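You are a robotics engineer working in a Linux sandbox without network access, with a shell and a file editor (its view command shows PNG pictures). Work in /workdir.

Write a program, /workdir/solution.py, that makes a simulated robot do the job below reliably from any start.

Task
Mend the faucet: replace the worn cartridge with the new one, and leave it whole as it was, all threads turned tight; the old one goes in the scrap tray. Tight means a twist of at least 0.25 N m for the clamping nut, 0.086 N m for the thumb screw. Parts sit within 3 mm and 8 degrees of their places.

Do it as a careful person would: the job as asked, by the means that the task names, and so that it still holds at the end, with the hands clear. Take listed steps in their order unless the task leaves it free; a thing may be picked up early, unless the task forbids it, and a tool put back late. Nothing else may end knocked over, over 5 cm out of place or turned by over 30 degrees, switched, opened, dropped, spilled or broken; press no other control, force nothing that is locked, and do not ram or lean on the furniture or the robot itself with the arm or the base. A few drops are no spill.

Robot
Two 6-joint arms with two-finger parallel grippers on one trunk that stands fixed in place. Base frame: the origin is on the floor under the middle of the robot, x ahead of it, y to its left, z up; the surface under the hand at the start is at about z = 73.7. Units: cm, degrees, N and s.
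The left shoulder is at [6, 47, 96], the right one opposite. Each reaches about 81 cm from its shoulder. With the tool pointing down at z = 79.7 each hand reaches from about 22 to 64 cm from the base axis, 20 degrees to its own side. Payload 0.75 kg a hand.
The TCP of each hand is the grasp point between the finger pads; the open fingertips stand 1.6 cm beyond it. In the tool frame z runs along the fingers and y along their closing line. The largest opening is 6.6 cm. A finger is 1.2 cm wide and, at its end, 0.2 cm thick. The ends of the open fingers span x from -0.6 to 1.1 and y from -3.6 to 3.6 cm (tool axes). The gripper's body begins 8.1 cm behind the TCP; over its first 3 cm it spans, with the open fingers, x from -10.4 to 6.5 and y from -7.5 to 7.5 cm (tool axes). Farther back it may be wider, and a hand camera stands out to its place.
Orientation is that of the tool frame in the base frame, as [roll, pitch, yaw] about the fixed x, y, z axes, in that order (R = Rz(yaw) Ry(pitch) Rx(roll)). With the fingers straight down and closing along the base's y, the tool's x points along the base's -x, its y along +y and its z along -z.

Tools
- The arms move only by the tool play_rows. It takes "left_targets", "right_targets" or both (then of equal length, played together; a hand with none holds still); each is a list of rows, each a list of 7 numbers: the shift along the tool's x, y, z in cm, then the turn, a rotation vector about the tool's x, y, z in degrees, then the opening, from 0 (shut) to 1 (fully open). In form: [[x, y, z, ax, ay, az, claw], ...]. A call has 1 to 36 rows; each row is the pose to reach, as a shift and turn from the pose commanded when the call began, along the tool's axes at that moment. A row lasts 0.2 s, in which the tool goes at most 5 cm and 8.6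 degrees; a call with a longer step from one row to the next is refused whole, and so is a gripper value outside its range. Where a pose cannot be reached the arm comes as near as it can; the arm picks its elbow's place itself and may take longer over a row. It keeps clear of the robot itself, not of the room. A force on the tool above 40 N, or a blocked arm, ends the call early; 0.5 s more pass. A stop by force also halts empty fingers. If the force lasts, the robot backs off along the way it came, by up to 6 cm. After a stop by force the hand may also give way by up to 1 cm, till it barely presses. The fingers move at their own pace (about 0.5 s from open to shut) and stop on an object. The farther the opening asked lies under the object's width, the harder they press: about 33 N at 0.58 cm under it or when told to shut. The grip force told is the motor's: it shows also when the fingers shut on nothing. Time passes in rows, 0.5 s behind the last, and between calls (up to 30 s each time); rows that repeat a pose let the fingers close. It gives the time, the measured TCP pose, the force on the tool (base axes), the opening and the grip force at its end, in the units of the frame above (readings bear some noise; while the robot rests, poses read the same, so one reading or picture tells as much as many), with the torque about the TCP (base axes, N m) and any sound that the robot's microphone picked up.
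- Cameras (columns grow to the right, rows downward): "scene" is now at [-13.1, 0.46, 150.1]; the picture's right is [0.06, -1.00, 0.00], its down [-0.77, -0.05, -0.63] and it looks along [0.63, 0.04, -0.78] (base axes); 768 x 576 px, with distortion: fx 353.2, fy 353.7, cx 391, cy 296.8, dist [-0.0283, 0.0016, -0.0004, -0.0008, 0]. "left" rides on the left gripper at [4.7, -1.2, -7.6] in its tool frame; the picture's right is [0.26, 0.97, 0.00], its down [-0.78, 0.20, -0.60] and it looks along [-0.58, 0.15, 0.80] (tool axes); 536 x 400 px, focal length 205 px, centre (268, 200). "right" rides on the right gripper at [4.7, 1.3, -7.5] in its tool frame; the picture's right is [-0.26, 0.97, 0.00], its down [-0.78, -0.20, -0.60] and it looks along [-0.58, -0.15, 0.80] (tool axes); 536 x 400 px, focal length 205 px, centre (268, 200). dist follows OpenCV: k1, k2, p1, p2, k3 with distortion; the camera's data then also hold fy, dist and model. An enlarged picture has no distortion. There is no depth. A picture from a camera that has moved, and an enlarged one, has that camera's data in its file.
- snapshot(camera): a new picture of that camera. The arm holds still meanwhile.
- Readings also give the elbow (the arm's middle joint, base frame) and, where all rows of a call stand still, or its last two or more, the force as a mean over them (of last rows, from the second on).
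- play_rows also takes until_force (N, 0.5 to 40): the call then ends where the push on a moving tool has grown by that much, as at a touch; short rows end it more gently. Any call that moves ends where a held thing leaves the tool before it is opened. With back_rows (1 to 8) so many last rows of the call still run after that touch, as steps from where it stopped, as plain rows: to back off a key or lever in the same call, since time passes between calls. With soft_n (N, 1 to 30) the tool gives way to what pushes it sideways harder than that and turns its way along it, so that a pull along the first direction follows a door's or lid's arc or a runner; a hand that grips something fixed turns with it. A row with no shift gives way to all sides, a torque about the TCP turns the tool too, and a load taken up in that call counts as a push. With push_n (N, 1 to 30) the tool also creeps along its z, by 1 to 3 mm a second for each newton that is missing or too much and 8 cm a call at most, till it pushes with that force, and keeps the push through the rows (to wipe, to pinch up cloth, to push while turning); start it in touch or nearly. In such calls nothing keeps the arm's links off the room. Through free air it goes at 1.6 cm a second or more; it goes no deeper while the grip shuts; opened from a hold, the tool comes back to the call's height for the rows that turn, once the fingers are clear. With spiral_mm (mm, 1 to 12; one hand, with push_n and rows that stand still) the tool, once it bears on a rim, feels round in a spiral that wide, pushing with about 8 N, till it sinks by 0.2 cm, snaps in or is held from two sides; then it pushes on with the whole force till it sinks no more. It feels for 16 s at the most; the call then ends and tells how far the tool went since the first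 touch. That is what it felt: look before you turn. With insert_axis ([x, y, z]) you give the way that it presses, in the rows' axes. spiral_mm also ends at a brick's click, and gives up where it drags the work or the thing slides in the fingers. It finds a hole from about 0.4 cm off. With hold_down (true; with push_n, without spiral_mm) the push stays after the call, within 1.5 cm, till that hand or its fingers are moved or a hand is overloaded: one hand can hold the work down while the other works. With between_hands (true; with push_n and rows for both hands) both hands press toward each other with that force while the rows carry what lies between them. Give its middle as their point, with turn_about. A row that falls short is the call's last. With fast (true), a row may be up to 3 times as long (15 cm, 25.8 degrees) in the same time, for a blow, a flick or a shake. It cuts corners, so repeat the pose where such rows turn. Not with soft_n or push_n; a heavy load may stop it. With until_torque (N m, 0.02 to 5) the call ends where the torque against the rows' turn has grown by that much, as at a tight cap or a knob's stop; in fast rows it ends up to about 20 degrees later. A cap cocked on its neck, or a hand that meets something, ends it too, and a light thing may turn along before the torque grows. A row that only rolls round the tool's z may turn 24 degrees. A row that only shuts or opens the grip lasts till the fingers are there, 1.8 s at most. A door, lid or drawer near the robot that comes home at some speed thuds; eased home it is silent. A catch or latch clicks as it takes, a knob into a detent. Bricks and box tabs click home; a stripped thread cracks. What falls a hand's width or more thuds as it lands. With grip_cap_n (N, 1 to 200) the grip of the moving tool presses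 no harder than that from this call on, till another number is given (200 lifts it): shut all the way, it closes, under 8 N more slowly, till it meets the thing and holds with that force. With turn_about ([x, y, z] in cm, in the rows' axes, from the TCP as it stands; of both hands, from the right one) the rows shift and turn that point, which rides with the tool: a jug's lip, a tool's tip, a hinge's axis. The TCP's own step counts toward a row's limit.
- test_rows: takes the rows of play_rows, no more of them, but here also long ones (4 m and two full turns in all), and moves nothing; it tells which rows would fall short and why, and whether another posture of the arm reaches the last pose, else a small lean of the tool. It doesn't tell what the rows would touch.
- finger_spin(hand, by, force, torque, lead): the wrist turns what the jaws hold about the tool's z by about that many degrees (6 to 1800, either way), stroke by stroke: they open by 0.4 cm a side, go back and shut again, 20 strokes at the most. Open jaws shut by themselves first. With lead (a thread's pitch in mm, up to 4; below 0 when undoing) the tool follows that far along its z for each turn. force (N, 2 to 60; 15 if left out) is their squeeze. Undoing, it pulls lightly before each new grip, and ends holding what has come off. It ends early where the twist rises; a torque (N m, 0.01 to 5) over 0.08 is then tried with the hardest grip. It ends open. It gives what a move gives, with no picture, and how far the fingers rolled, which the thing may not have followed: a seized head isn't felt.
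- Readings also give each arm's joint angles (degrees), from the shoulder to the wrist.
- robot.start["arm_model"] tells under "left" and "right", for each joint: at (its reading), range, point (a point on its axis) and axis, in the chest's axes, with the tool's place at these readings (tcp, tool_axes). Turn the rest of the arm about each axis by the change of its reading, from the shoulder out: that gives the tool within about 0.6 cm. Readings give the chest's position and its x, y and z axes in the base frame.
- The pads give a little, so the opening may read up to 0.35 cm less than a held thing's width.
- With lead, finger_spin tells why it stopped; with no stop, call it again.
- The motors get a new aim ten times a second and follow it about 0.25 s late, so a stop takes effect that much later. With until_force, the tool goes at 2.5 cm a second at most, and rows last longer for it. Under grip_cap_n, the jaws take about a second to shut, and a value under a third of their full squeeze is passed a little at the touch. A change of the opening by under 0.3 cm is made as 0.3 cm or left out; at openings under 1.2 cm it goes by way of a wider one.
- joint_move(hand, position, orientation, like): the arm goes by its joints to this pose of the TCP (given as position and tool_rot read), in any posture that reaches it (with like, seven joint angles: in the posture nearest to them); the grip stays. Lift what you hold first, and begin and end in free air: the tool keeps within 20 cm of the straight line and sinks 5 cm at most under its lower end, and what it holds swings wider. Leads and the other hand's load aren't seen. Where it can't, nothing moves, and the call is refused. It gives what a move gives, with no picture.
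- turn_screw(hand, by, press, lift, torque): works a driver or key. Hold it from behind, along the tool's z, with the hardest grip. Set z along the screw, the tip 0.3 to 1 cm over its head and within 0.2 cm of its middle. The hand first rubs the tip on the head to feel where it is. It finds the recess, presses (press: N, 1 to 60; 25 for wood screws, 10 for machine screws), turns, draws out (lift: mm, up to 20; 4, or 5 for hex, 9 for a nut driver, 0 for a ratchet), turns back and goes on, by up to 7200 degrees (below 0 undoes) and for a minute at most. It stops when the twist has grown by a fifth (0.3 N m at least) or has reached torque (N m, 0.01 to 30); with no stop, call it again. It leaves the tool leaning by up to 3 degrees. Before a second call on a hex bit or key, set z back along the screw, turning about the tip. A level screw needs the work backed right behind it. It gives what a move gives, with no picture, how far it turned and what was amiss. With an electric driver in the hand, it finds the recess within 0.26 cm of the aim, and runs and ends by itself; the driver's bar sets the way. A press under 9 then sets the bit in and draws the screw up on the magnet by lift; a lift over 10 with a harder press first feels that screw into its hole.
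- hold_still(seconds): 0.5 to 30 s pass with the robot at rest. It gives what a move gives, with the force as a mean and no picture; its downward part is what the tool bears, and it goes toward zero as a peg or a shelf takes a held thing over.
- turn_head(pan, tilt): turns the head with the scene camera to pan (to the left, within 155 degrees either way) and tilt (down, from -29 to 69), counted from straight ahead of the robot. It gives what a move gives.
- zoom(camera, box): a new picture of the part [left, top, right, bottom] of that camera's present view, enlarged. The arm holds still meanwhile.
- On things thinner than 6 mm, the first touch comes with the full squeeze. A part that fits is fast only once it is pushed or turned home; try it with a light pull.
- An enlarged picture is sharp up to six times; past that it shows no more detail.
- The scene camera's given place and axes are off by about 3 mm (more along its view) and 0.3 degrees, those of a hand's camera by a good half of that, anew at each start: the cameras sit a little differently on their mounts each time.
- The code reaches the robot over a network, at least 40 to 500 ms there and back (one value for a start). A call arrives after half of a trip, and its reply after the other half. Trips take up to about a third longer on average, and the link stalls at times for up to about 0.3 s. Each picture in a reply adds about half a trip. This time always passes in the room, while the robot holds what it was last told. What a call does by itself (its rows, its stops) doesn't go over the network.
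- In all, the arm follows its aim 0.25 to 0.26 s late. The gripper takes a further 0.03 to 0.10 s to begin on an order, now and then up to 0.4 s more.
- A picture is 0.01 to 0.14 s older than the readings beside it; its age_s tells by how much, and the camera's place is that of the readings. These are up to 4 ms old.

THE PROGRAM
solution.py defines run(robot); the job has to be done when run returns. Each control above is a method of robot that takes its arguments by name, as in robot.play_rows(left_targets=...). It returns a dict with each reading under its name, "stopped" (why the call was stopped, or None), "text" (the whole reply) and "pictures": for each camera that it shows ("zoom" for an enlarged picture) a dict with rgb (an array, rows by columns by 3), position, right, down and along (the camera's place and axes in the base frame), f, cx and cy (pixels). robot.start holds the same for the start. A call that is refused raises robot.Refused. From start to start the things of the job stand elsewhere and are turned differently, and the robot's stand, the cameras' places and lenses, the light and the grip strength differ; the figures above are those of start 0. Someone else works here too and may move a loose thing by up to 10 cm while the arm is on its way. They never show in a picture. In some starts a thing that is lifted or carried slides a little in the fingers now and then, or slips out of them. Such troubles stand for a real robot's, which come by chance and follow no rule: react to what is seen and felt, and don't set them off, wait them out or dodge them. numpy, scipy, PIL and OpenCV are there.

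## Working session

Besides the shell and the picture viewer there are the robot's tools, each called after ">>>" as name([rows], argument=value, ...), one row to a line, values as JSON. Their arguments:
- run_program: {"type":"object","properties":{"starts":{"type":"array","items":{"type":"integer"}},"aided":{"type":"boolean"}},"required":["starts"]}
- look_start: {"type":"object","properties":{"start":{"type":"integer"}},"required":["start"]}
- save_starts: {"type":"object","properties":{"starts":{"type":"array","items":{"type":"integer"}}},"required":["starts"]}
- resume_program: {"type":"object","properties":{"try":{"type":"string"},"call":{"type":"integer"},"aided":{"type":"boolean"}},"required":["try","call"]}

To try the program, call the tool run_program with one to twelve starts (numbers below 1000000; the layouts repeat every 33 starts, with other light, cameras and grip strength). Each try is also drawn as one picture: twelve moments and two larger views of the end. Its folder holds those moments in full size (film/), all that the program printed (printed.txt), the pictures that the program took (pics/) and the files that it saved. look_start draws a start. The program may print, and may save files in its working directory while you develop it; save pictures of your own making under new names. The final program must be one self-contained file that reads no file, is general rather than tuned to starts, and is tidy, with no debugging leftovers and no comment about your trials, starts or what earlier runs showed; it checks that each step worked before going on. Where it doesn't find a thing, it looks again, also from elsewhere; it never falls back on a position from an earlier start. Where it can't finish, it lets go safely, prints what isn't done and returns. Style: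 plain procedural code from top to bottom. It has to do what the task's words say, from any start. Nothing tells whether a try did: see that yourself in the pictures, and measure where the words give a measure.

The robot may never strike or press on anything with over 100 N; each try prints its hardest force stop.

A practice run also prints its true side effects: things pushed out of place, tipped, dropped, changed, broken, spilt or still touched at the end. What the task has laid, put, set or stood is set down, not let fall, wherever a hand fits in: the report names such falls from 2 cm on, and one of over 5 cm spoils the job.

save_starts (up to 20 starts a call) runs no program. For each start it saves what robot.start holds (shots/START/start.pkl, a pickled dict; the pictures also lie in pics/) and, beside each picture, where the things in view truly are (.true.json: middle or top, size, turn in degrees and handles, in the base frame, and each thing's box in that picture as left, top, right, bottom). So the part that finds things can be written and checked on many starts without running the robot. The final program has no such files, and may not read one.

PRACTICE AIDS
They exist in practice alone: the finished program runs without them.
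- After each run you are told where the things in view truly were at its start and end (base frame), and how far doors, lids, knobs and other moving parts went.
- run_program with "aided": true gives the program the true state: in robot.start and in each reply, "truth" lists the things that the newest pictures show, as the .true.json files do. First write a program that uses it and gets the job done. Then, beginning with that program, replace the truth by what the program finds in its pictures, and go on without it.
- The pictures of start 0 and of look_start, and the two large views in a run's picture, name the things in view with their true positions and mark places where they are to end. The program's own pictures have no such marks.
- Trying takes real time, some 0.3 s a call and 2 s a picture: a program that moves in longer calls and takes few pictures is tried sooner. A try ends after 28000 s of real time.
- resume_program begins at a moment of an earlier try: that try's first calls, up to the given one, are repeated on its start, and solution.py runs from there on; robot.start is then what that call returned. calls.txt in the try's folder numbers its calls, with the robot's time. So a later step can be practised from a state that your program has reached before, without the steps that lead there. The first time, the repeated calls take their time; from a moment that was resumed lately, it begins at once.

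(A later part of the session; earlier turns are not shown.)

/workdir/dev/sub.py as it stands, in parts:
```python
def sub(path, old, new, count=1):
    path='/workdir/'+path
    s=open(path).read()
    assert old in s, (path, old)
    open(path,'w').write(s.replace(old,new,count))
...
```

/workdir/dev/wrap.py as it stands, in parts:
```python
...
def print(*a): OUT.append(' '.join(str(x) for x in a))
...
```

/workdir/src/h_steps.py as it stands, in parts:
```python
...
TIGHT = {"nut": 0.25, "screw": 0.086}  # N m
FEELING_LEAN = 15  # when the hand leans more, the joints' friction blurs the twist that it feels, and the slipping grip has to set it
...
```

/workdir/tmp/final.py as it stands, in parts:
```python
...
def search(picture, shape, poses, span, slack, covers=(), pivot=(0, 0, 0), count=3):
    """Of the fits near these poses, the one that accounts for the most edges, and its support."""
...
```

```bash
cd /workdir && cat > dev/st3.py <<'EOF'
import sys,glob,re,numpy as np
name=sys.argv[2]
for d in sorted(glob.glob('/workdir/runs/%s_*'%sys.argv[1])):
    L=open(d+'/dev.txt').read().split('\n'); step=''; o=[]; y0=None; pre=''
    for i,l in enumerate(L):
        if l.startswith('== check'): step=l.split(' ',3)[3]
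        if step!='tighten '+name: continue
        m=re.search(r'\] (in \d+|tight idle (\S+) twist (\S+)) lag \[(.*?)\] .* w (\S+) (\S+)',l)
        if m:
            y=float(re.search(r'\] (-?[\d.]+) ',L[i+1])[1]); lag=float(m[4].split()[5])
            if m[1].startswith('in'): y0=y; pre='light lag %.2f'%lag; o=[]
            else: o.append('%d:%.2f'%((y0-y+180)%360-180,lag)); tw=m[3]; idle=m[2]
    if o: print(d[-6:],pre,'idle',idle,'tw',tw,' '.join(o))
EOF
python3 dev/st3.py 071 screw; python3 dev/st3.py 053 screw;  echo; python3 dev/st3.py 071 nut
```

```text
rt2004 light lag 0.59 idle 0.017 tw 0.163 5:1.42
rt2005 light lag 0.26 idle -0.001 tw 0.175 3:1.09 6:1.14 9:1.45 11:0.83 12:0.72 12:0.49 12:1.01 12:0.97 14:1.08 14:0.90 14:0.52 14:0.83
rt2011 light lag 1.09 idle 0.013 tw 0.180 5:0.68 10:0.81 14:1.20 15:1.35 17:1.55 20:1.65 23:1.63 26:2.02
rt2013 light lag 0.72 idle 0.014 tw 0.156 0:0.86 3:1.44 7:1.22
rt2033 light lag 0.67 idle 0.024 tw 0.161 2:1.22 6:1.46 9:1.29 11:1.36
rt2051 light lag 0.38 idle 0.003 tw 0.160 4:1.40
rt2063 light lag 0.20 idle -0.006 tw 0.166 1:1.10 4:1.24
rt2073 light lag 0.29 idle 0.030 tw 0.144 5:0.78 10:0.84 14:0.91 14:0.73 14:0.59 14:1.03 14:1.02 15:1.57 15:0.90 15:0.91 15:1.05 15:1.31
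rt2085 light lag 0.63 idle -0.005 tw 0.175 3:1.22
rt2101 light lag 0.73 idle 0.063 tw 0.131 2:1.13 3:1.21 5:1.25 8:1.59 12:1.72 14:1.73 15:1.71 15:1.27 16:0.83 16:1.47 17:1.79 18:1.60
rt2125 light lag 0.94 idle 0.017 tw 0.171 4:1.49
rt2127 light lag 0.78 idle 0.050 tw 0.187 2:1.19 2:0.87 3:1.29 6:1.63
start4 light lag 0.59 idle -0.005 tw 0.139 2:1.31 3:0.88 3:1.48 6:1.51 9:1.27 11:1.19 11:0.84 11:1.00 11:0.89 11:1.34 12:1.46 12:0.91
tart43 light lag 0.44 idle 0.019 tw 0.155 0:1.30
tart45 light lag 0.94 idle 0.033 tw 0.178 2:0.90 2:0.81 3:1.40 6:1.63 8:1.40
tart46 light lag 0.49 idle 0.037 tw 0.190 4:1.33 8:1.86
tart47 light lag 0.53 idle 0.037 tw 0.180 5:0.65 9:0.84 14:1.02 19:1.21 24:1.60 25:1.26 25:1.18 26:1.17 26:1.70 28:1.54
tart48 light lag -0.01 idle -0.025 tw 0.129 4:1.01 8:1.39 11:0.84 11:1.19 11:1.12 11:0.98 11:0.98 12:0.91 12:0.47 12:0.34 12:0.69 12:0.83
tart49 light lag 0.83 idle 0.031 tw 0.156 2:0.93 5:1.17 8:1.35 11:1.54 14:1.45
tart50 light lag 0.95 idle 0.027 tw 0.157 0:1.07 1:1.29 4:1.24
tart51 light lag 0.89 idle 0.010 tw 0.167 4:1.27

rt2004 light lag 1.50 idle -0.024 tw 0.562 1:2.07 1:2.07 1:1.13 1:1.26 1:2.59 2:3.46
rt2005 light lag 1.02 idle 0.005 tw 0.494 0:2.33 0:2.18 0:1.63 0:1.70 1:1.79 1:1.75 3:2.40 4:2.97 5:2.72 5:3.19 5:2.52 6:2.14
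rt2011 light lag 1.64 idle 0.027 tw 0.504 0:2.27 0:2.79 0:2.91 0:2.14 1:1.69 1:1.61 1:2.88 1:3.71
rt2013 light lag 1.27 idle 0.026 tw 0.534 0:2.54 1:3.66
rt2033 light lag 2.20 idle 0.003 tw 0.521 0:1.85 0:0.44 0:1.79 1:2.75 1:3.33
rt2051 light lag 0.81 idle 0.063 tw 0.493 0:2.27 0:2.90 1:2.58 1:2.47 1:1.96 1:1.66 1:1.69 1:2.51 2:3.24 2:3.32
rt2063 light lag 1.15 idle 0.043 tw 0.507 1:2.67 1:3.53
rt2073 light lag 1.84 idle -0.013 tw 0.525 0:2.14 1:2.51 1:2.94 2:2.90 2:2.29 2:2.64 2:1.18 3:1.68 3:2.15 3:2.86 3:2.86 4:1.82
rt2085 light lag 1.05 idle 0.047 tw 0.450 1:2.54 1:3.20
rt2101 light lag 1.39 idle -0.036 tw 0.460 0:2.55 0:2.98
rt2125 light lag 1.32 idle 0.023 tw 0.534 0:2.70 1:3.39
rt2127 light lag 0.74 idle 0.060 tw 0.457 1:2.45 2:3.55
```

```bash
cd /workdir && grep -n "def pull_tight" -A75 src/h_steps.py
```

```text
303:def pull_tight(job, arm, name, lean, first, last):
304-    """One stroke in small steps, with a grip that slips at about twice the twist asked for; tells whether that twist was felt."""
305-    place, (step, force) = seat_of(job, name), {"nut": (2.5, 27), "screw": (5, 32)}[name]
306-    swivel(arm, place, name, lean, first - step)
307-    idle, twist = twist_of(arm), 0
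308-    grasp(arm, name, place, force)
309-    for yaw in np.arange(first - step, last + step, -step)[:12]:
310-        swivel(arm, place, name, lean, yaw - step, 0)
311-        twist = max(twist, twist_of(arm) - idle)
312-        show(arm, "tight idle %.3f twist %.3f lag %s" % (idle, twist, TRACE[-1][4] - TRACE[-1][5])); tr(TRUE_NAME[name])  # dev
313-        if twist > 1.8 * TIGHT[name] and lean < FEELING_LEAN:
314-            break
315-    release(arm)
316-    return twist > 1.3 * TIGHT[name]
317-
318-
319-def screw_in(job, arm, name):
320-    """Run a thread down with a light grip that slips once it is home, then pull it tight; tells whether it got tight."""
321-    lean, low, high = plan_strokes(job, arm, name)
322-    print("strokes", name, lean, low, high)  # dev
323-    reach_mounted(job, arm, name, grip_on(name, high, lean))
324-    angle_left, pulls = 360 * job.mounted[name] / PITCH[name] + (0 if lean < FEELING_LEAN else 60), 0
325-    while pulls < 8:
326-        place = place_on_faucet(job, name)
327-        if angle_left > 0:
328-            stroke = min(angle_left, high - low)
329-            grasp(arm, name, place, 12 if pulls < 2 else 22)
330-            swivel(arm, place, name, lean, high - stroke, 3)
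331-            show(arm, "in %.0f lag %s" % (angle_left, (TRACE[-1][4] - TRACE[-1][5]))); tr(TRUE_NAME[name])  # dev
332-            angle_left -= stroke
333-            job.mounted[name] = angle_left / 360 * PITCH[name]
334-            release(arm)
335-        elif pull_tight(job, arm, name, lean, high, low) or (lean >= FEELING_LEAN and pulls):
336-            break
337-        else:
338-            angle_left, pulls = 90, pulls + 1
339-        swivel(arm, place, name, lean, high)
340-        settle(arm, place @ grip_on(name, high, lean), 0.15)
341-    move(arm, raised(tool_pose(arm), 2), 1.0)
342-    return pulls < 8
```

```bash
cd /workdir && ls src && wc -l src/*.py && cat dev/final.py && grep -n "pull_tight\|TIGHT" src/*.py
```

```text
a_geom.py
b_shapes.py
c_fit.py
d_arm.py
e_look.py
f_find.py
g_plan.py
h_steps.py
i_job.py
  119 src/a_geom.py
   59 src/b_shapes.py
  162 src/c_fit.py
  178 src/d_arm.py
  133 src/e_look.py
  252 src/f_find.py
  252 src/g_plan.py
  342 src/h_steps.py
  208 src/i_job.py
 1705 total
import glob,sys,re
src=''.join(open(f).read() for f in sorted(glob.glob('/workdir/src/*.py')))
src=''.join(l for l in src.splitlines(True) if not l.rstrip().endswith('# dev'))
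src=src.replace('in STEPS[job.done:]:','in STEPS:')
out=sys.argv[1] if len(sys.argv)>1 else '/workdir/solution.py'
compile(src,'s','exec'); open(out,'w').write(src); print(len(src.splitlines()),'lines', max(map(len,src.splitlines())))
src/h_steps.py:41:TIGHT = {"nut": 0.25, "screw": 0.086}  # N m
src/h_steps.py:303:def pull_tight(job, arm, name, lean, first, last):
src/h_steps.py:313:        if twist > 1.8 * TIGHT[name] and lean < FEELING_LEAN:
src/h_steps.py:316:    return twist > 1.3 * TIGHT[name]
src/h_steps.py:335:        elif pull_tight(job, arm, name, lean, high, low) or (lean >= FEELING_LEAN and pulls):
```

```bash
cd /workdir && cat src/h_steps.py
```

```text
def locate_tray(job):
    near = job.faucet[:3, 3] - [0, 20, 0] if job.tray is None else job.tray[:3, 3]
    for view in look_around(job, near):
        tray = find_tray(job, view)
        if tray is not None:
            job.tray = tray
            return
    raise Stuck("the scrap tray isn't to be found")


def locate(job, name):
    """Find a part that is in no known place: back on the faucet if it fell there, or else lying about."""
    if fell_on_faucet(job, name):
        park(job, job.worker)
        error = seat_error(job, name)
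        if error and error[0] < CAUGHT[name]:
            job.mounted[name] = error[0]
            return
    for view in look_around(job, job.last_seen[name]):
        pose = find_part(job, view, name)
        if pose is not None:
            job.loose[name] = tidied(name, pose)
            job.leads.append(pose[:3, 3])
            print("located", name, pose[:3, 3], "tilt", tilt_of(pose)); tr(TRUE_NAME[name])  # dev
            return
    raise Stuck(f"the {name} isn't to be found")


# ---------------------------------------------------------------- handling the parts

ENTRY = {"new cartridge": 1.96, "nut": 2.1, "dome": 2.8, "lever": 1.95, "screw": 1.2}  # over its seat, a part meets a narrow fit
CAUGHT = {"worn cartridge": 1.3, "new cartridge": 1.3, "nut": 0.75, "dome": 0.8, "lever": 0.7, "screw": 0.6}  # under this height it has entered that fit
SEATED = {"new cartridge": 0.55, "nut": 0.8, "dome": 0.35, "lever": 0.38, "screw": 0.6}  # and under this it is in place
WIGGLE = {"new cartridge": 6, "nut": 10, "dome": 10, "lever": 6, "screw": 0}
PUSHES = {"new cartridge": (0, 3, 6, 9, 12, 16), "dome": (0, 4, 8, 12, 16, 20), "lever": (0, 2, 4)}
STANDS_UP = {"worn cartridge": 20, "new cartridge": 20, "nut": 40, "dome": 30, "lever": 40, "screw": 0}  # let go at less tilt, it stands
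PITCH = {"nut": 0.15, "screw": 0.07}
THREAD_TURNS = 3.3
TIGHT = {"nut": 0.25, "screw": 0.086}  # N m
FEELING_LEAN = 15  # when the hand leans more, the joints' friction blurs the twist that it feels, and the slipping grip has to set it


def height_over(arm, pose):
    return (tool_pose(arm) @ arm.hold - pose)[2, 3]


def clear_of_faucet(job, arm, place, gap):
    """The tool's pose that holds its part straight over this place, with this gap to the faucet's top."""
    return raised(place, faucet_top(job) + gap - points_of(SHAPE[arm.held], place)[:, 2].min()) @ inverse(arm.hold)


def grasp(arm, name, pose, force=200):
    """Shut the fingers on a part; where they catch on something wider under it, try a little higher."""
    start, arm.sought = tool_pose(arm), name
    width = width_in(name, inverse(pose) @ start)
    for height in (0, 0.25, 0.5):
        if height:
            settle(arm, raised(start, height), 0.1)
        set_grip(arm, 0, force)
        show(arm, "grasp " + name)  # dev
        excess = arm.width - width + 0.1
        if abs(excess) < (0.4 if tilt_of(pose) < 30 else 0.65):
            arm.held, arm.hold, arm.span, arm.sought = name, inverse(tool_pose(arm)) @ pose, width, None
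            return
        set_grip(arm, max(open_width(width), min(arm.width + 0.6, FULL_WIDTH)))
        if excess < 0:
            break
    raise Mishap(f"the fingers didn't get hold of the {name}")


def release(arm):
    move(arm, tool_pose(arm), push=0)
    set_grip(arm, open_width(arm.span))
    arm.held = None


def light_step(arm):
    """How far past a touch the hand may be sent down for it to bear on with some 6 N."""
    return float(np.clip(6 * np.radians(leverage(arm, arm.angles) ** 2 / STIFFNESS).sum(), 0.25, 0.7))


def work_down(arm, target, twist, push=0):
    """Let the held part down by one step toward the target, twisting it to and fro; gives how far it sank."""
    before = height_over(arm, target)
    goal = raised(target, before - light_step(arm))
    path = between(tool_pose(arm), goal @ inverse(arm.hold), 0.3, 5)
    if twist:
        path += [goal @ upright(0, twist * a) @ inverse(arm.hold) for a in (0.6, 1, 0.4, -0.4, -1, -0.4, 0.4, 0.7, 0, -0.5, 0)]
    follow(arm, path, push)
    print("      down", twist, push, (tool_pose(arm) @ arm.hold - target)[:3, 3], arm.robot.last[arm.side + "_force"], TRUTH.get(TRUE_NAME[arm.held], {}).get("centre"))  # dev
    return before - height_over(arm, target)


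def lower(arm, target, floor, twist=0):
    """Let the held part down till it bears on something or is only floor cm over the target."""
    while height_over(arm, target) > floor:
        if work_down(arm, target, 0) < 0.3 * light_step(arm) and (not twist or work_down(arm, target, twist) < 0.12):
            break


def over_faucet(job, name, grip):
    """The pose of a grip on a mounted part, raised till the fingertips are clear of the faucet's top."""
    place = place_on_faucet(job, name)
    return raised(place @ grip, max(faucet_top(job) + 1.2 - place[2, 3] - TIP[name], 2))


def reach_mounted(job, arm, name, grip):
    above, goal = over_faucet(job, name, grip), place_on_faucet(job, name) @ grip
    take_turn(job, arm)
    set_grip(arm, FULL_WIDTH)
    travel(job, arm, above)
    sight(job, arm)
    set_grip(arm, open_width(WIDTH[name] + (1.2 if name == "screw" else 0)))
    settle(arm, above, 0.2)
    arm.sought = name
    move(arm, goal, 1.0)
    settle(arm, goal, 0.12)


def swivel(arm, place, name, lean, last, push=None):
    """Swing the hand round a part's axis to this yaw."""
    middle = heading_to(arm, place[:3, 3]) - yaw_of(place)
    first = middle + wrap(yaw_of(inverse(place) @ tool_pose(arm)) + 180 - middle)
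    count = int(abs(last - first) / (8 if lean else 20 if push is None else 15)) + 1
    follow(arm, [place @ grip_on(name, yaw, lean) for yaw in np.linspace(first, last, count + 1)[1:]], push)


def comes_free(arm, pull):
    """Try the held part with a pull."""
    before = tool_pose(arm)
    move(arm, raised(before, 0.7), 0.3, push=-pull)
    show(arm, "pulled %d %.2f" % (pull, (tool_pose(arm) - before)[2, 3])); tr(TRUE_NAME[arm.held])  # dev
    return (tool_pose(arm) - before)[2, 3] > 0.3


def unscrew(job, arm, name):
    """Undo a thread stroke by stroke."""
    turns = job.mounted[name] / PITCH[name]
    lean, low, high = plan_strokes(job, arm, name)
    print("strokes", name, lean, low, high)  # dev
    reach_mounted(job, arm, name, grip_on(name, low, lean))
    while True:
        grasp(arm, name, place_on_faucet(job, name))
        turns += (high - low) / 360
        job.mounted[name] = min(turns, THREAD_TURNS) * PITCH[name]
        place = place_on_faucet(job, name)
        swivel(arm, place, name, lean, high, 0)
        show(arm, "turned %.2f" % turns); tr(TRUE_NAME[name])  # dev
        release(arm)
        if turns > THREAD_TURNS:
            break
        swivel(arm, place, name, lean, low)
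        settle(arm, place @ grip_on(name, low, lean), 0.15)
    move(arm, over_faucet(job, name, grip_on(name, high, lean)), 1.0)


def take_off(job, name, goals=None):
    """Free a part and draw it straight up off the faucet, if possible with a fairly upright grip that can take it on to one of the goals."""
    if name in PITCH:
        unscrew(job, job.worker, name)
    place = place_on_faucet(job, name)
    plan = plan_grip(job, [job.worker], name, place, goals)
    if goals and (not plan or tilt_of(plan[1]) < 140):
        plan = plan_grip(job, [job.worker], name, place)
    if not plan:
        raise Stuck(f"the {name} is out of reach")
    arm, grip = plan
    reach_mounted(job, arm, name, grip)
    grasp(arm, name, place)
    if not any(comes_free(arm, pull) for pull in range(1, 7 if name in ("nut", "lever", "screw") else 27, 5)):
        job.mounted[name] = 0.0
        raise Mishap(f"the {name} doesn't come off")
    del job.mounted[name]
    place = upright(place[:3, 3], yaw_of(tool_pose(arm) @ arm.hold))
    for pull in (0, 0, 0, 5, 10, 15):
        if height_over(arm, place) < 1.5:
            move(arm, raised(place, height_over(arm, place) + 1.2) @ inverse(arm.hold), 0.4, push=-pull)
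    move(arm, clear_of_faucet(job, arm, place, 1.2), 0.6, push=0)
    check_hold(job, arm)
    tr(TRUE_NAME[name])  # dev


def at_rest(name, pose):
    """The pose into which a part sinks when it is let go in this one."""
    rest = tilted(pose, 0 if tilt_of(pose) < STANDS_UP[name] + 5 else 90 if tilt_of(pose) < 135 else 180)
    return tidied(name, raised(rest, points_of(SHAPE[name], pose)[:, 2].min() - points_of(SHAPE[name], rest)[:, 2].min()))


def set_down(job, arm, target):
    name = arm.held
    travel(job, arm, raised(target, 3.5) @ inverse(arm.hold))
    check_hold(job, arm)
    if within_tray(job, target[:3, 3], 0) and not tray_is_there(job, hand_view(arm)):
        locate_tray(job)
        if not within_tray(job, target[:3, 3], 3):
            raise Mishap("the scrap tray has been moved")
    move(arm, raised(target, 0.9) @ inverse(arm.hold), 0.8)
    lower(arm, target, -2)
    pose = tool_pose(arm) @ arm.hold
    print("set down", name, pose[:3, 3], "over", height_over(arm, target), "tilt", tilt_of(pose)); tr(TRUE_NAME[name])  # dev
    if abs(height_over(arm, target)) > 1.3:
        job.bare &= np.linalg.norm(GRID[..., :2] - target[:2, 3], axis=2) > 4
        raise Mishap(f"the {name} finds no footing there")
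    release(arm)
    job.loose[name], job.last_seen[name] = at_rest(name, pose), pose[:3, 3]
    move(arm, raised(tool_pose(arm), 4), 1.0)
    return True


def lay_down(job, arm, toward, *wishes):
    """Set the held part down on bare table: upright if the grip allows, and so that it meets a wish, or at least can be taken again."""
    name = arm.held

    def is_well_placed(spot, wish):
        outward = turn([0, 0, heading_to(arm, spot[:3, 3])])[:, 0]
        return all(wish(frame(outward * margin) @ at_rest(name, spot)) for margin in (2, 0))

    wishes = [*wishes, lambda pose: plan_grip(job, job.arms.values(), name, pose)]
    for tilts in (range(0, STANDS_UP[name], 9), (90, 75, 110, 60, 45, 180, 25)):
        for wish, tilt in itertools.product(wishes, tilts):
            for spot in itertools.islice(free_spots(job, arm, toward, tilt), 90):
                if is_well_placed(spot, wish):
                    return set_down(job, arm, spot)
    raise Stuck(f"there is no room for the {name}")


def confirm(job, arm, name, grip, span):
    """Have the hand's camera make sure of a loose part's place."""
    expected = job.loose[name]
    if not look_at_loose(job, arm, name, span):
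        del job.loose[name]
        raise Mishap(f"the {name} is no longer where it was")
    pose = job.loose[name]
    if length((pose - expected)[:2, 3]) > 2.5 or length(turn_of(inverse(expected) @ pose)) > 25 or not reaches(arm, pose @ grip, 2):
        raise Mishap(f"the {name} lies otherwise than it seemed")


def pick_up(job, arm, name, grip):
    take_turn(job, arm)
    set_grip(arm, FULL_WIDTH)
    travel(job, arm, raised(job.loose[name] @ grip, 5.5))
    confirm(job, arm, name, grip, 70)
    set_grip(arm, open_width(width_in(name, grip)))
    settle(arm, raised(job.loose[name] @ grip, 4), 0.25)
    move(arm, raised(job.loose[name] @ grip, 0.5), 1.0)
    confirm(job, arm, name, grip, 30)
    settle(arm, job.loose[name] @ grip, 0.12)
    grasp(arm, name, job.loose[name])
    del job.loose[name]
    job.leads.clear()
    move(arm, raised(tool_pose(arm), 3), 0.5, push=0)
    check_hold(job, arm)
    tr(TRUE_NAME[name])  # dev


def insert(job, arm, target):
    """Bring the held part down from over its target, feeling round in a spiral if need be; tells whether it has entered its fit."""
    name = arm.held
    for attempt in range(12):
        aside = frame(0.13 * np.sqrt(max(attempt - 1, 0)) * turn([0, 0, 137.5 * attempt])[0]) @ target
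        settle(arm, raised(aside, ENTRY[name] + 0.45) @ inverse(arm.hold))
        lower(arm, aside, 0.15, WIGGLE[name])
        if name == "screw":
            check_hold(job, arm)
        print("   insert", name, attempt, "%.2f" % height_over(arm, target)); tr(TRUE_NAME[name])  # dev
        if height_over(arm, target) < CAUGHT[name]:
            return True
        move(arm, raised(aside, ENTRY[name] + 0.45) @ inverse(arm.hold), 0.5, push=0)
        check_hold(job, arm)
    print(f"The {name} doesn't go in; it will be taken anew.")
    tell("[%d] NO FIT %s" % (len(LOG) + BASE, name))  # dev
    return False


def put_on(job, arm, target):
    """Fit the held part and press it home, the dome till it snaps on; tells whether it went in."""
    name, arm.snapped = arm.held, False
    travel(job, arm, clear_of_faucet(job, arm, target, 1.0))
    check_hold(job, arm)
    settle(arm, clear_of_faucet(job, arm, target, 0.6), 0.15)
    if not insert(job, arm, aim_at_hole(job, arm, target) if name == "screw" else target):
        return False
    for push in PUSHES.get(name, ()):
        work_down(arm, target, 5, push)
        if height_over(arm, target) < (-0.6 if name == "dome" else 0.1) or arm.snapped and push:
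            break
    release(arm)
    job.mounted[name] = THREAD_TURNS * PITCH.get(name, 0)
    tr(TRUE_NAME[name])  # dev
    move(arm, raised(tool_pose(arm), 3), 1.0)
    return True


def twist_of(arm):
    """The torque that the wrist's last joint puts on the held part about the vertical, clockwise."""
    axis = tool_pose(arm)[:3, 2]
    readings = [arm.torque] + [note(arm, arm.robot.hold_still(seconds=0.5))[arm.side + "_torque"] for _ in range(2)]
    return float(np.mean(readings, axis=0) @ axis / axis[2])


def pull_tight(job, arm, name, lean, first, last):
    """One stroke in small steps, with a grip that slips at about twice the twist asked for; tells whether that twist was felt."""
    place, (step, force) = seat_of(job, name), {"nut": (2.5, 27), "screw": (5, 32)}[name]
    swivel(arm, place, name, lean, first - step)
    idle, twist = twist_of(arm), 0
    grasp(arm, name, place, force)
    for yaw in np.arange(first - step, last + step, -step)[:12]:
        swivel(arm, place, name, lean, yaw - step, 0)
        twist = max(twist, twist_of(arm) - idle)
        show(arm, "tight idle %.3f twist %.3f lag %s" % (idle, twist, TRACE[-1][4] - TRACE[-1][5])); tr(TRUE_NAME[name])  # dev
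        if twist > 1.8 * TIGHT[name] and lean < FEELING_LEAN:
            break
    release(arm)
    return twist > 1.3 * TIGHT[name]


def screw_in(job, arm, name):
    """Run a thread down with a light grip that slips once it is home, then pull it tight; tells whether it got tight."""
    lean, low, high = plan_strokes(job, arm, name)
    print("strokes", name, lean, low, high)  # dev
    reach_mounted(job, arm, name, grip_on(name, high, lean))
    angle_left, pulls = 360 * job.mounted[name] / PITCH[name] + (0 if lean < FEELING_LEAN else 60), 0
    while pulls < 8:
        place = place_on_faucet(job, name)
        if angle_left > 0:
            stroke = min(angle_left, high - low)
            grasp(arm, name, place, 12 if pulls < 2 else 22)
            swivel(arm, place, name, lean, high - stroke, 3)
            show(arm, "in %.0f lag %s" % (angle_left, (TRACE[-1][4] - TRACE[-1][5]))); tr(TRUE_NAME[name])  # dev
            angle_left -= stroke
            job.mounted[name] = angle_left / 360 * PITCH[name]
            release(arm)
        elif pull_tight(job, arm, name, lean, high, low) or (lean >= FEELING_LEAN and pulls):
            break
        else:
            angle_left, pulls = 90, pulls + 1
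        swivel(arm, place, name, lean, high)
        settle(arm, place @ grip_on(name, high, lean), 0.15)
    move(arm, raised(tool_pose(arm), 2), 1.0)
    return pulls < 8
```

```bash
cd /workdir && cat src/i_job.py && python3 dev/st3.py 071 screw
```

```text
# ---------------------------------------------------------------- the steps of the job; each tells whether it is done

def survey(job, name):
    """Find the faucet, the leaflet, the bare table, the scrap tray and the spare part."""
    job.faucet, job.loose = None, {}
    for view in look_around(job, np.array([38, 9, ROUGH_LEVEL])):
        job.faucet = find_faucet(job, view)
        if job.faucet is not None:
            job.worker, job.helper = sorted(job.arms.values(), key=lambda arm: spread(arm, job.faucet))
            job.leaflet = find_leaflet(job, view)
            job.bare, job.clutter = map_table(job, view)
            locate_tray(job)
            locate(job, name)
            job.clutter = map_table(job, view)[1]
            return True
    raise Stuck("the faucet isn't to be found")


def holder(job, name):
    return next((arm for arm in job.arms.values() if arm.held == name), None)


def clear_round(job, name):
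    """Move the other loose parts that lie close to this one away from it."""
    for other, pose in list(job.loose.items()):
        plan = other != name and length((pose - job.loose[name])[:2, 3]) < 10 and plan_grip(job, job.arms.values(), other, pose)
        if plan:
            pick_up(job, plan[0], other, plan[1])
            lay_down(job, plan[0], pose[:3, 3])


def find_missing(job, name):
    if holder(job, name) is None and name not in job.mounted and name not in job.loose:
        locate(job, name)


def stand_up(job, arm):
    """Set a part that had fallen over down on its foot, or else in such a way that the next grip can."""
    name = arm.held

    def next_grip_tilt(spot):
        plan = plan_grip(job, job.arms.values(), name, spot)
        return tilt_of(plan[1]) if plan else 0

    ahead = arm.shoulder * [1, 0.6, 1] + [40, 0, 0]
    lay_down(job, arm, ahead, lambda spot: next_grip_tilt(spot) > 133, lambda spot: next_grip_tilt(spot) > 118)
    del job.loose[name]


def fetch(job, name, arms, goals):
    """Get a part into a hand, if possible so that one of these arms can take it on to a goal; gives the arm that has it."""
    find_missing(job, name)
    if name in job.mounted:
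        take_off(job, name, goals)
    elif name in job.loose:
        fallen = tilt_of(job.loose[name]) > 30 and name not in ("screw", "worn cartridge")
        plan = not fallen and plan_grip(job, arms, name, job.loose[name], goals) or plan_grip(job, job.arms.values(), name, job.loose[name])
        if not plan:
            clear_round(job, name)
            del job.loose[name]
            raise Mishap(f"the {name} lies out of reach")
        pick_up(job, plan[0], name, plan[1])
        if fallen:
            stand_up(job, plan[0])
            raise Mishap(f"the {name} had fallen over")
    return holder(job, name)


def deliver(job, name, goals, arms, put):
    """Take a part to its goal, or else to a place from which one of these arms can take it there; tells whether it has arrived."""
    arm = fetch(job, name, arms, goals)
    goal = easiest(job, arm, name, inverse(arm.hold), goals, obstacles(job))[1]
    if goal is not None and any(arm is other for other in arms) and put(job, arm, goal):
        return True
    lay_down(job, arm, [28, 0, 0], lambda spot: plan_grip(job, arms, name, spot, goals))
    return False


def remove(job, name):
    """Take a part off the faucet and lay it aside, in such a way that it can be put back with one grip."""
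    aside = (job.faucet[:3, 3] + job.worker.shoulder + [40, 0, 0]) / 2
    return lay_down(job, fetch(job, name, [job.worker], None), aside, lambda pose: plan_grip(job, [job.worker], name, pose, goals_of(job, name)))


def is_in_tray(job, name):
    return name in job.loose and within_tray(job, apply(job.loose[name], UP * 2.5), 1)


def scrap(job, name):
    """Set a part down in the scrap tray; one that has fallen into it is left only if the fingers can't get at it."""
    find_missing(job, name)
    if is_in_tray(job, name) and (job.tries > 5 or len(job.leads) > 1 or not plan_grip(job, job.arms.values(), name, job.loose[name])):
        return True
    return deliver(job, name, goals_of(job, name), job.arms.values(), set_down)


def check_scrap(job, name):
    """Look whether a part is still in the scrap tray, and put it back if it isn't."""
    if job.tries == 0:
        job.loose.pop(name, None)
    locate_tray(job)
    find_missing(job, name)
    return is_in_tray(job, name) or scrap(job, name)


def check_seat(job, name, allowed):
    """Have the head look whether a part sits in its place, at most this high over it."""
    park(job, job.worker)
    error = seat_error(job, name)
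    if error is None:
        del job.mounted[name]
        job.last_seen[name] = job.faucet[:3, 3]
        raise Mishap(f"the {name} isn't on the faucet")
    if error[0] < allowed and (name != "lever" or abs(error[1]) < 6):
        return True
    job.mounted[name] = error[0]
    return False


def install(job, name):
    if name not in job.mounted and not deliver(job, name, goals_of(job, name), [job.worker], put_on):
        return False
    if not check_seat(job, name, SEATED[name]):
        take_off(job, name)
        raise Mishap(f"the {name} didn't sit right")
    return True


def tighten(job, name):
    if name not in job.mounted and not install(job, name):
        return False
    if not screw_in(job, job.worker, name):
        take_off(job, name)
        raise Mishap(f"the {name} didn't get tight")
    return name == "screw" or check_seat(job, name, 0.33)


STEPS = [(survey, "new cartridge"), (remove, "screw"), (remove, "lever"), (remove, "dome"), (remove, "nut"), (scrap, "worn cartridge"),
         (install, "new cartridge"), (tighten, "nut"), (install, "dome"), (install, "lever"), (tighten, "screw"),
         (check_scrap, "worn cartridge")]


def take_stock(job):
    """After a mishap: note what has left the fingers, let go of what is still on the faucet, and look for what wasn't there."""
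    for arm in job.arms.values():
        missed, arm.sought = arm.sought, None
        if has_lost(arm):
            job.last_seen[arm.held], arm.held = tool_pose(arm)[:3, 3], None
            set_grip(arm, FULL_WIDTH)
        elif arm.held in job.mounted:
            release(arm)
        elif missed in job.mounted:
            check_seat(job, missed, SEATED.get(missed, 0.5))


def persist(job, step, name):
    """Try a step till it has worked."""
    job.leads.clear()
    for job.tries in range(18):
        try:
            checkpoint(job, step.__name__ + " " + name)  # dev
            take_stock(job)
            if step(job, name):
                return
        except (Mishap, job.robot.Refused) as mishap:
            print(f"Trying again: {mishap}")
            tell("[%d] MISHAP %s" % (len(LOG) + BASE, mishap))  # dev
    raise Stuck("too many tries failed")


def withdraw(job):
    """Set down whatever a hand still holds, and take both arms out of the way."""
    for arm in 2 * list(job.arms.values()):
        try:
            take_stock(job)
            if arm.held:
                lay_down(job, arm, tool_pose(arm)[:3, 3])
            park(job, arm)
        except (Mishap, Stuck, job.robot.Refused) as trouble:
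            print(f"The {arm.side} arm isn't out of the way yet: {trouble}")


def new_job(robot):
    return SimpleNamespace(robot=robot, arms={side: make_arm(robot, side) for side in ("left", "right")}, worker=None, helper=None,
                           faucet=None, tray=None, leaflet=None, bare=None, clutter=np.zeros((0, 3)), loose={}, done=0, tries=0,
                           mounted=dict.fromkeys(["worn cartridge", "nut", "dome", "lever", "screw"], 0.0),
                           last_seen=dict.fromkeys(SHAPE, np.array([24, 3, ROUGH_LEVEL])), leads=[])


def run(robot):
    job = new_job(robot)
    if BASE: job = restore(robot)  # dev
    JOB[:] = [job]  # dev
    try:
        for arm in job.arms.values():
            if BASE: break  # dev
            swing_to(arm, rest_pose(arm))
        for step, name in STEPS[job.done:]:
            persist(job, step, name)
            job.done += 1
        print("The faucet is mended, and the worn cartridge is in the scrap tray.")
    except (Stuck, robot.Refused) as trouble:
        print(f"Giving up: {trouble}")
        tell("STUCK", trouble)  # dev
        print("Not done:", ", ".join(f"{step.__name__} the {name}" for step, name in STEPS[max(job.done, 1):]))
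    withdraw(job)
rt2004 light lag 0.59 idle 0.017 tw 0.163 5:1.42
rt2005 light lag 0.26 idle -0.001 tw 0.175 3:1.09 6:1.14 9:1.45 11:0.83 12:0.72 12:0.49 12:1.01 12:0.97 14:1.08 14:0.90 14:0.52 14:0.83
rt2011 light lag 1.09 idle 0.013 tw 0.180 5:0.68 10:0.81 14:1.20 15:1.35 17:1.55 20:1.65 23:1.63 26:2.02
rt2013 light lag 0.72 idle 0.014 tw 0.156 0:0.86 3:1.44 7:1.22
rt2033 light lag 0.67 idle 0.024 tw 0.161 2:1.22 6:1.46 9:1.29 11:1.36
rt2051 light lag 0.38 idle 0.003 tw 0.160 4:1.40
rt2063 light lag 0.20 idle -0.006 tw 0.166 1:1.10 4:1.24
rt2073 light lag 0.29 idle 0.030 tw 0.144 5:0.78 10:0.84 14:0.91 14:0.73 14:0.59 14:1.03 14:1.02 15:1.57 15:0.90 15:0.91 15:1.05 15:1.31
rt2085 light lag 0.63 idle -0.005 tw 0.175 3:1.22
rt2101 light lag 0.73 idle 0.063 tw 0.131 2:1.13 3:1.21 5:1.25 8:1.59 12:1.72 14:1.73 15:1.71 15:1.27 16:0.83 16:1.47 17:1.79 18:1.60
rt2125 light lag 0.94 idle 0.017 tw 0.171 4:1.49
rt2127 light lag 0.78 idle 0.050 tw 0.187 2:1.19 2:0.87 3:1.29 6:1.63
```

```bash
cd /workdir && cp -r src src_backup_9 && python3 - <<'E'
exec(open('/workdir/dev/sub.py').read())
sub('src/h_steps.py','''TIGHT = {"nut": 0.25, "screw": 0.086}  # N m
''','''TIGHT = {"nut": 0.25, "screw": 0.086}  # N m
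WRIST_FRICTION = 0.1  # N m; up to this much of a felt twist may be the joints' own
''')
sub('src/h_steps.py','if twist > 1.8 * TIGHT[name] and lean < FEELING_LEAN:','if twist > 1.4 * TIGHT[name] + WRIST_FRICTION and lean < FEELING_LEAN:')
E
python3 dev/final.py && cp solution.py tmp/final_v2.py && python3 -m pyflakes solution.py; grep -n "dev\b\|TRUTH\|truth\|open(" solution.py | head
```

```text
1666 lines 159
python3.13: No module named pyflakes
```

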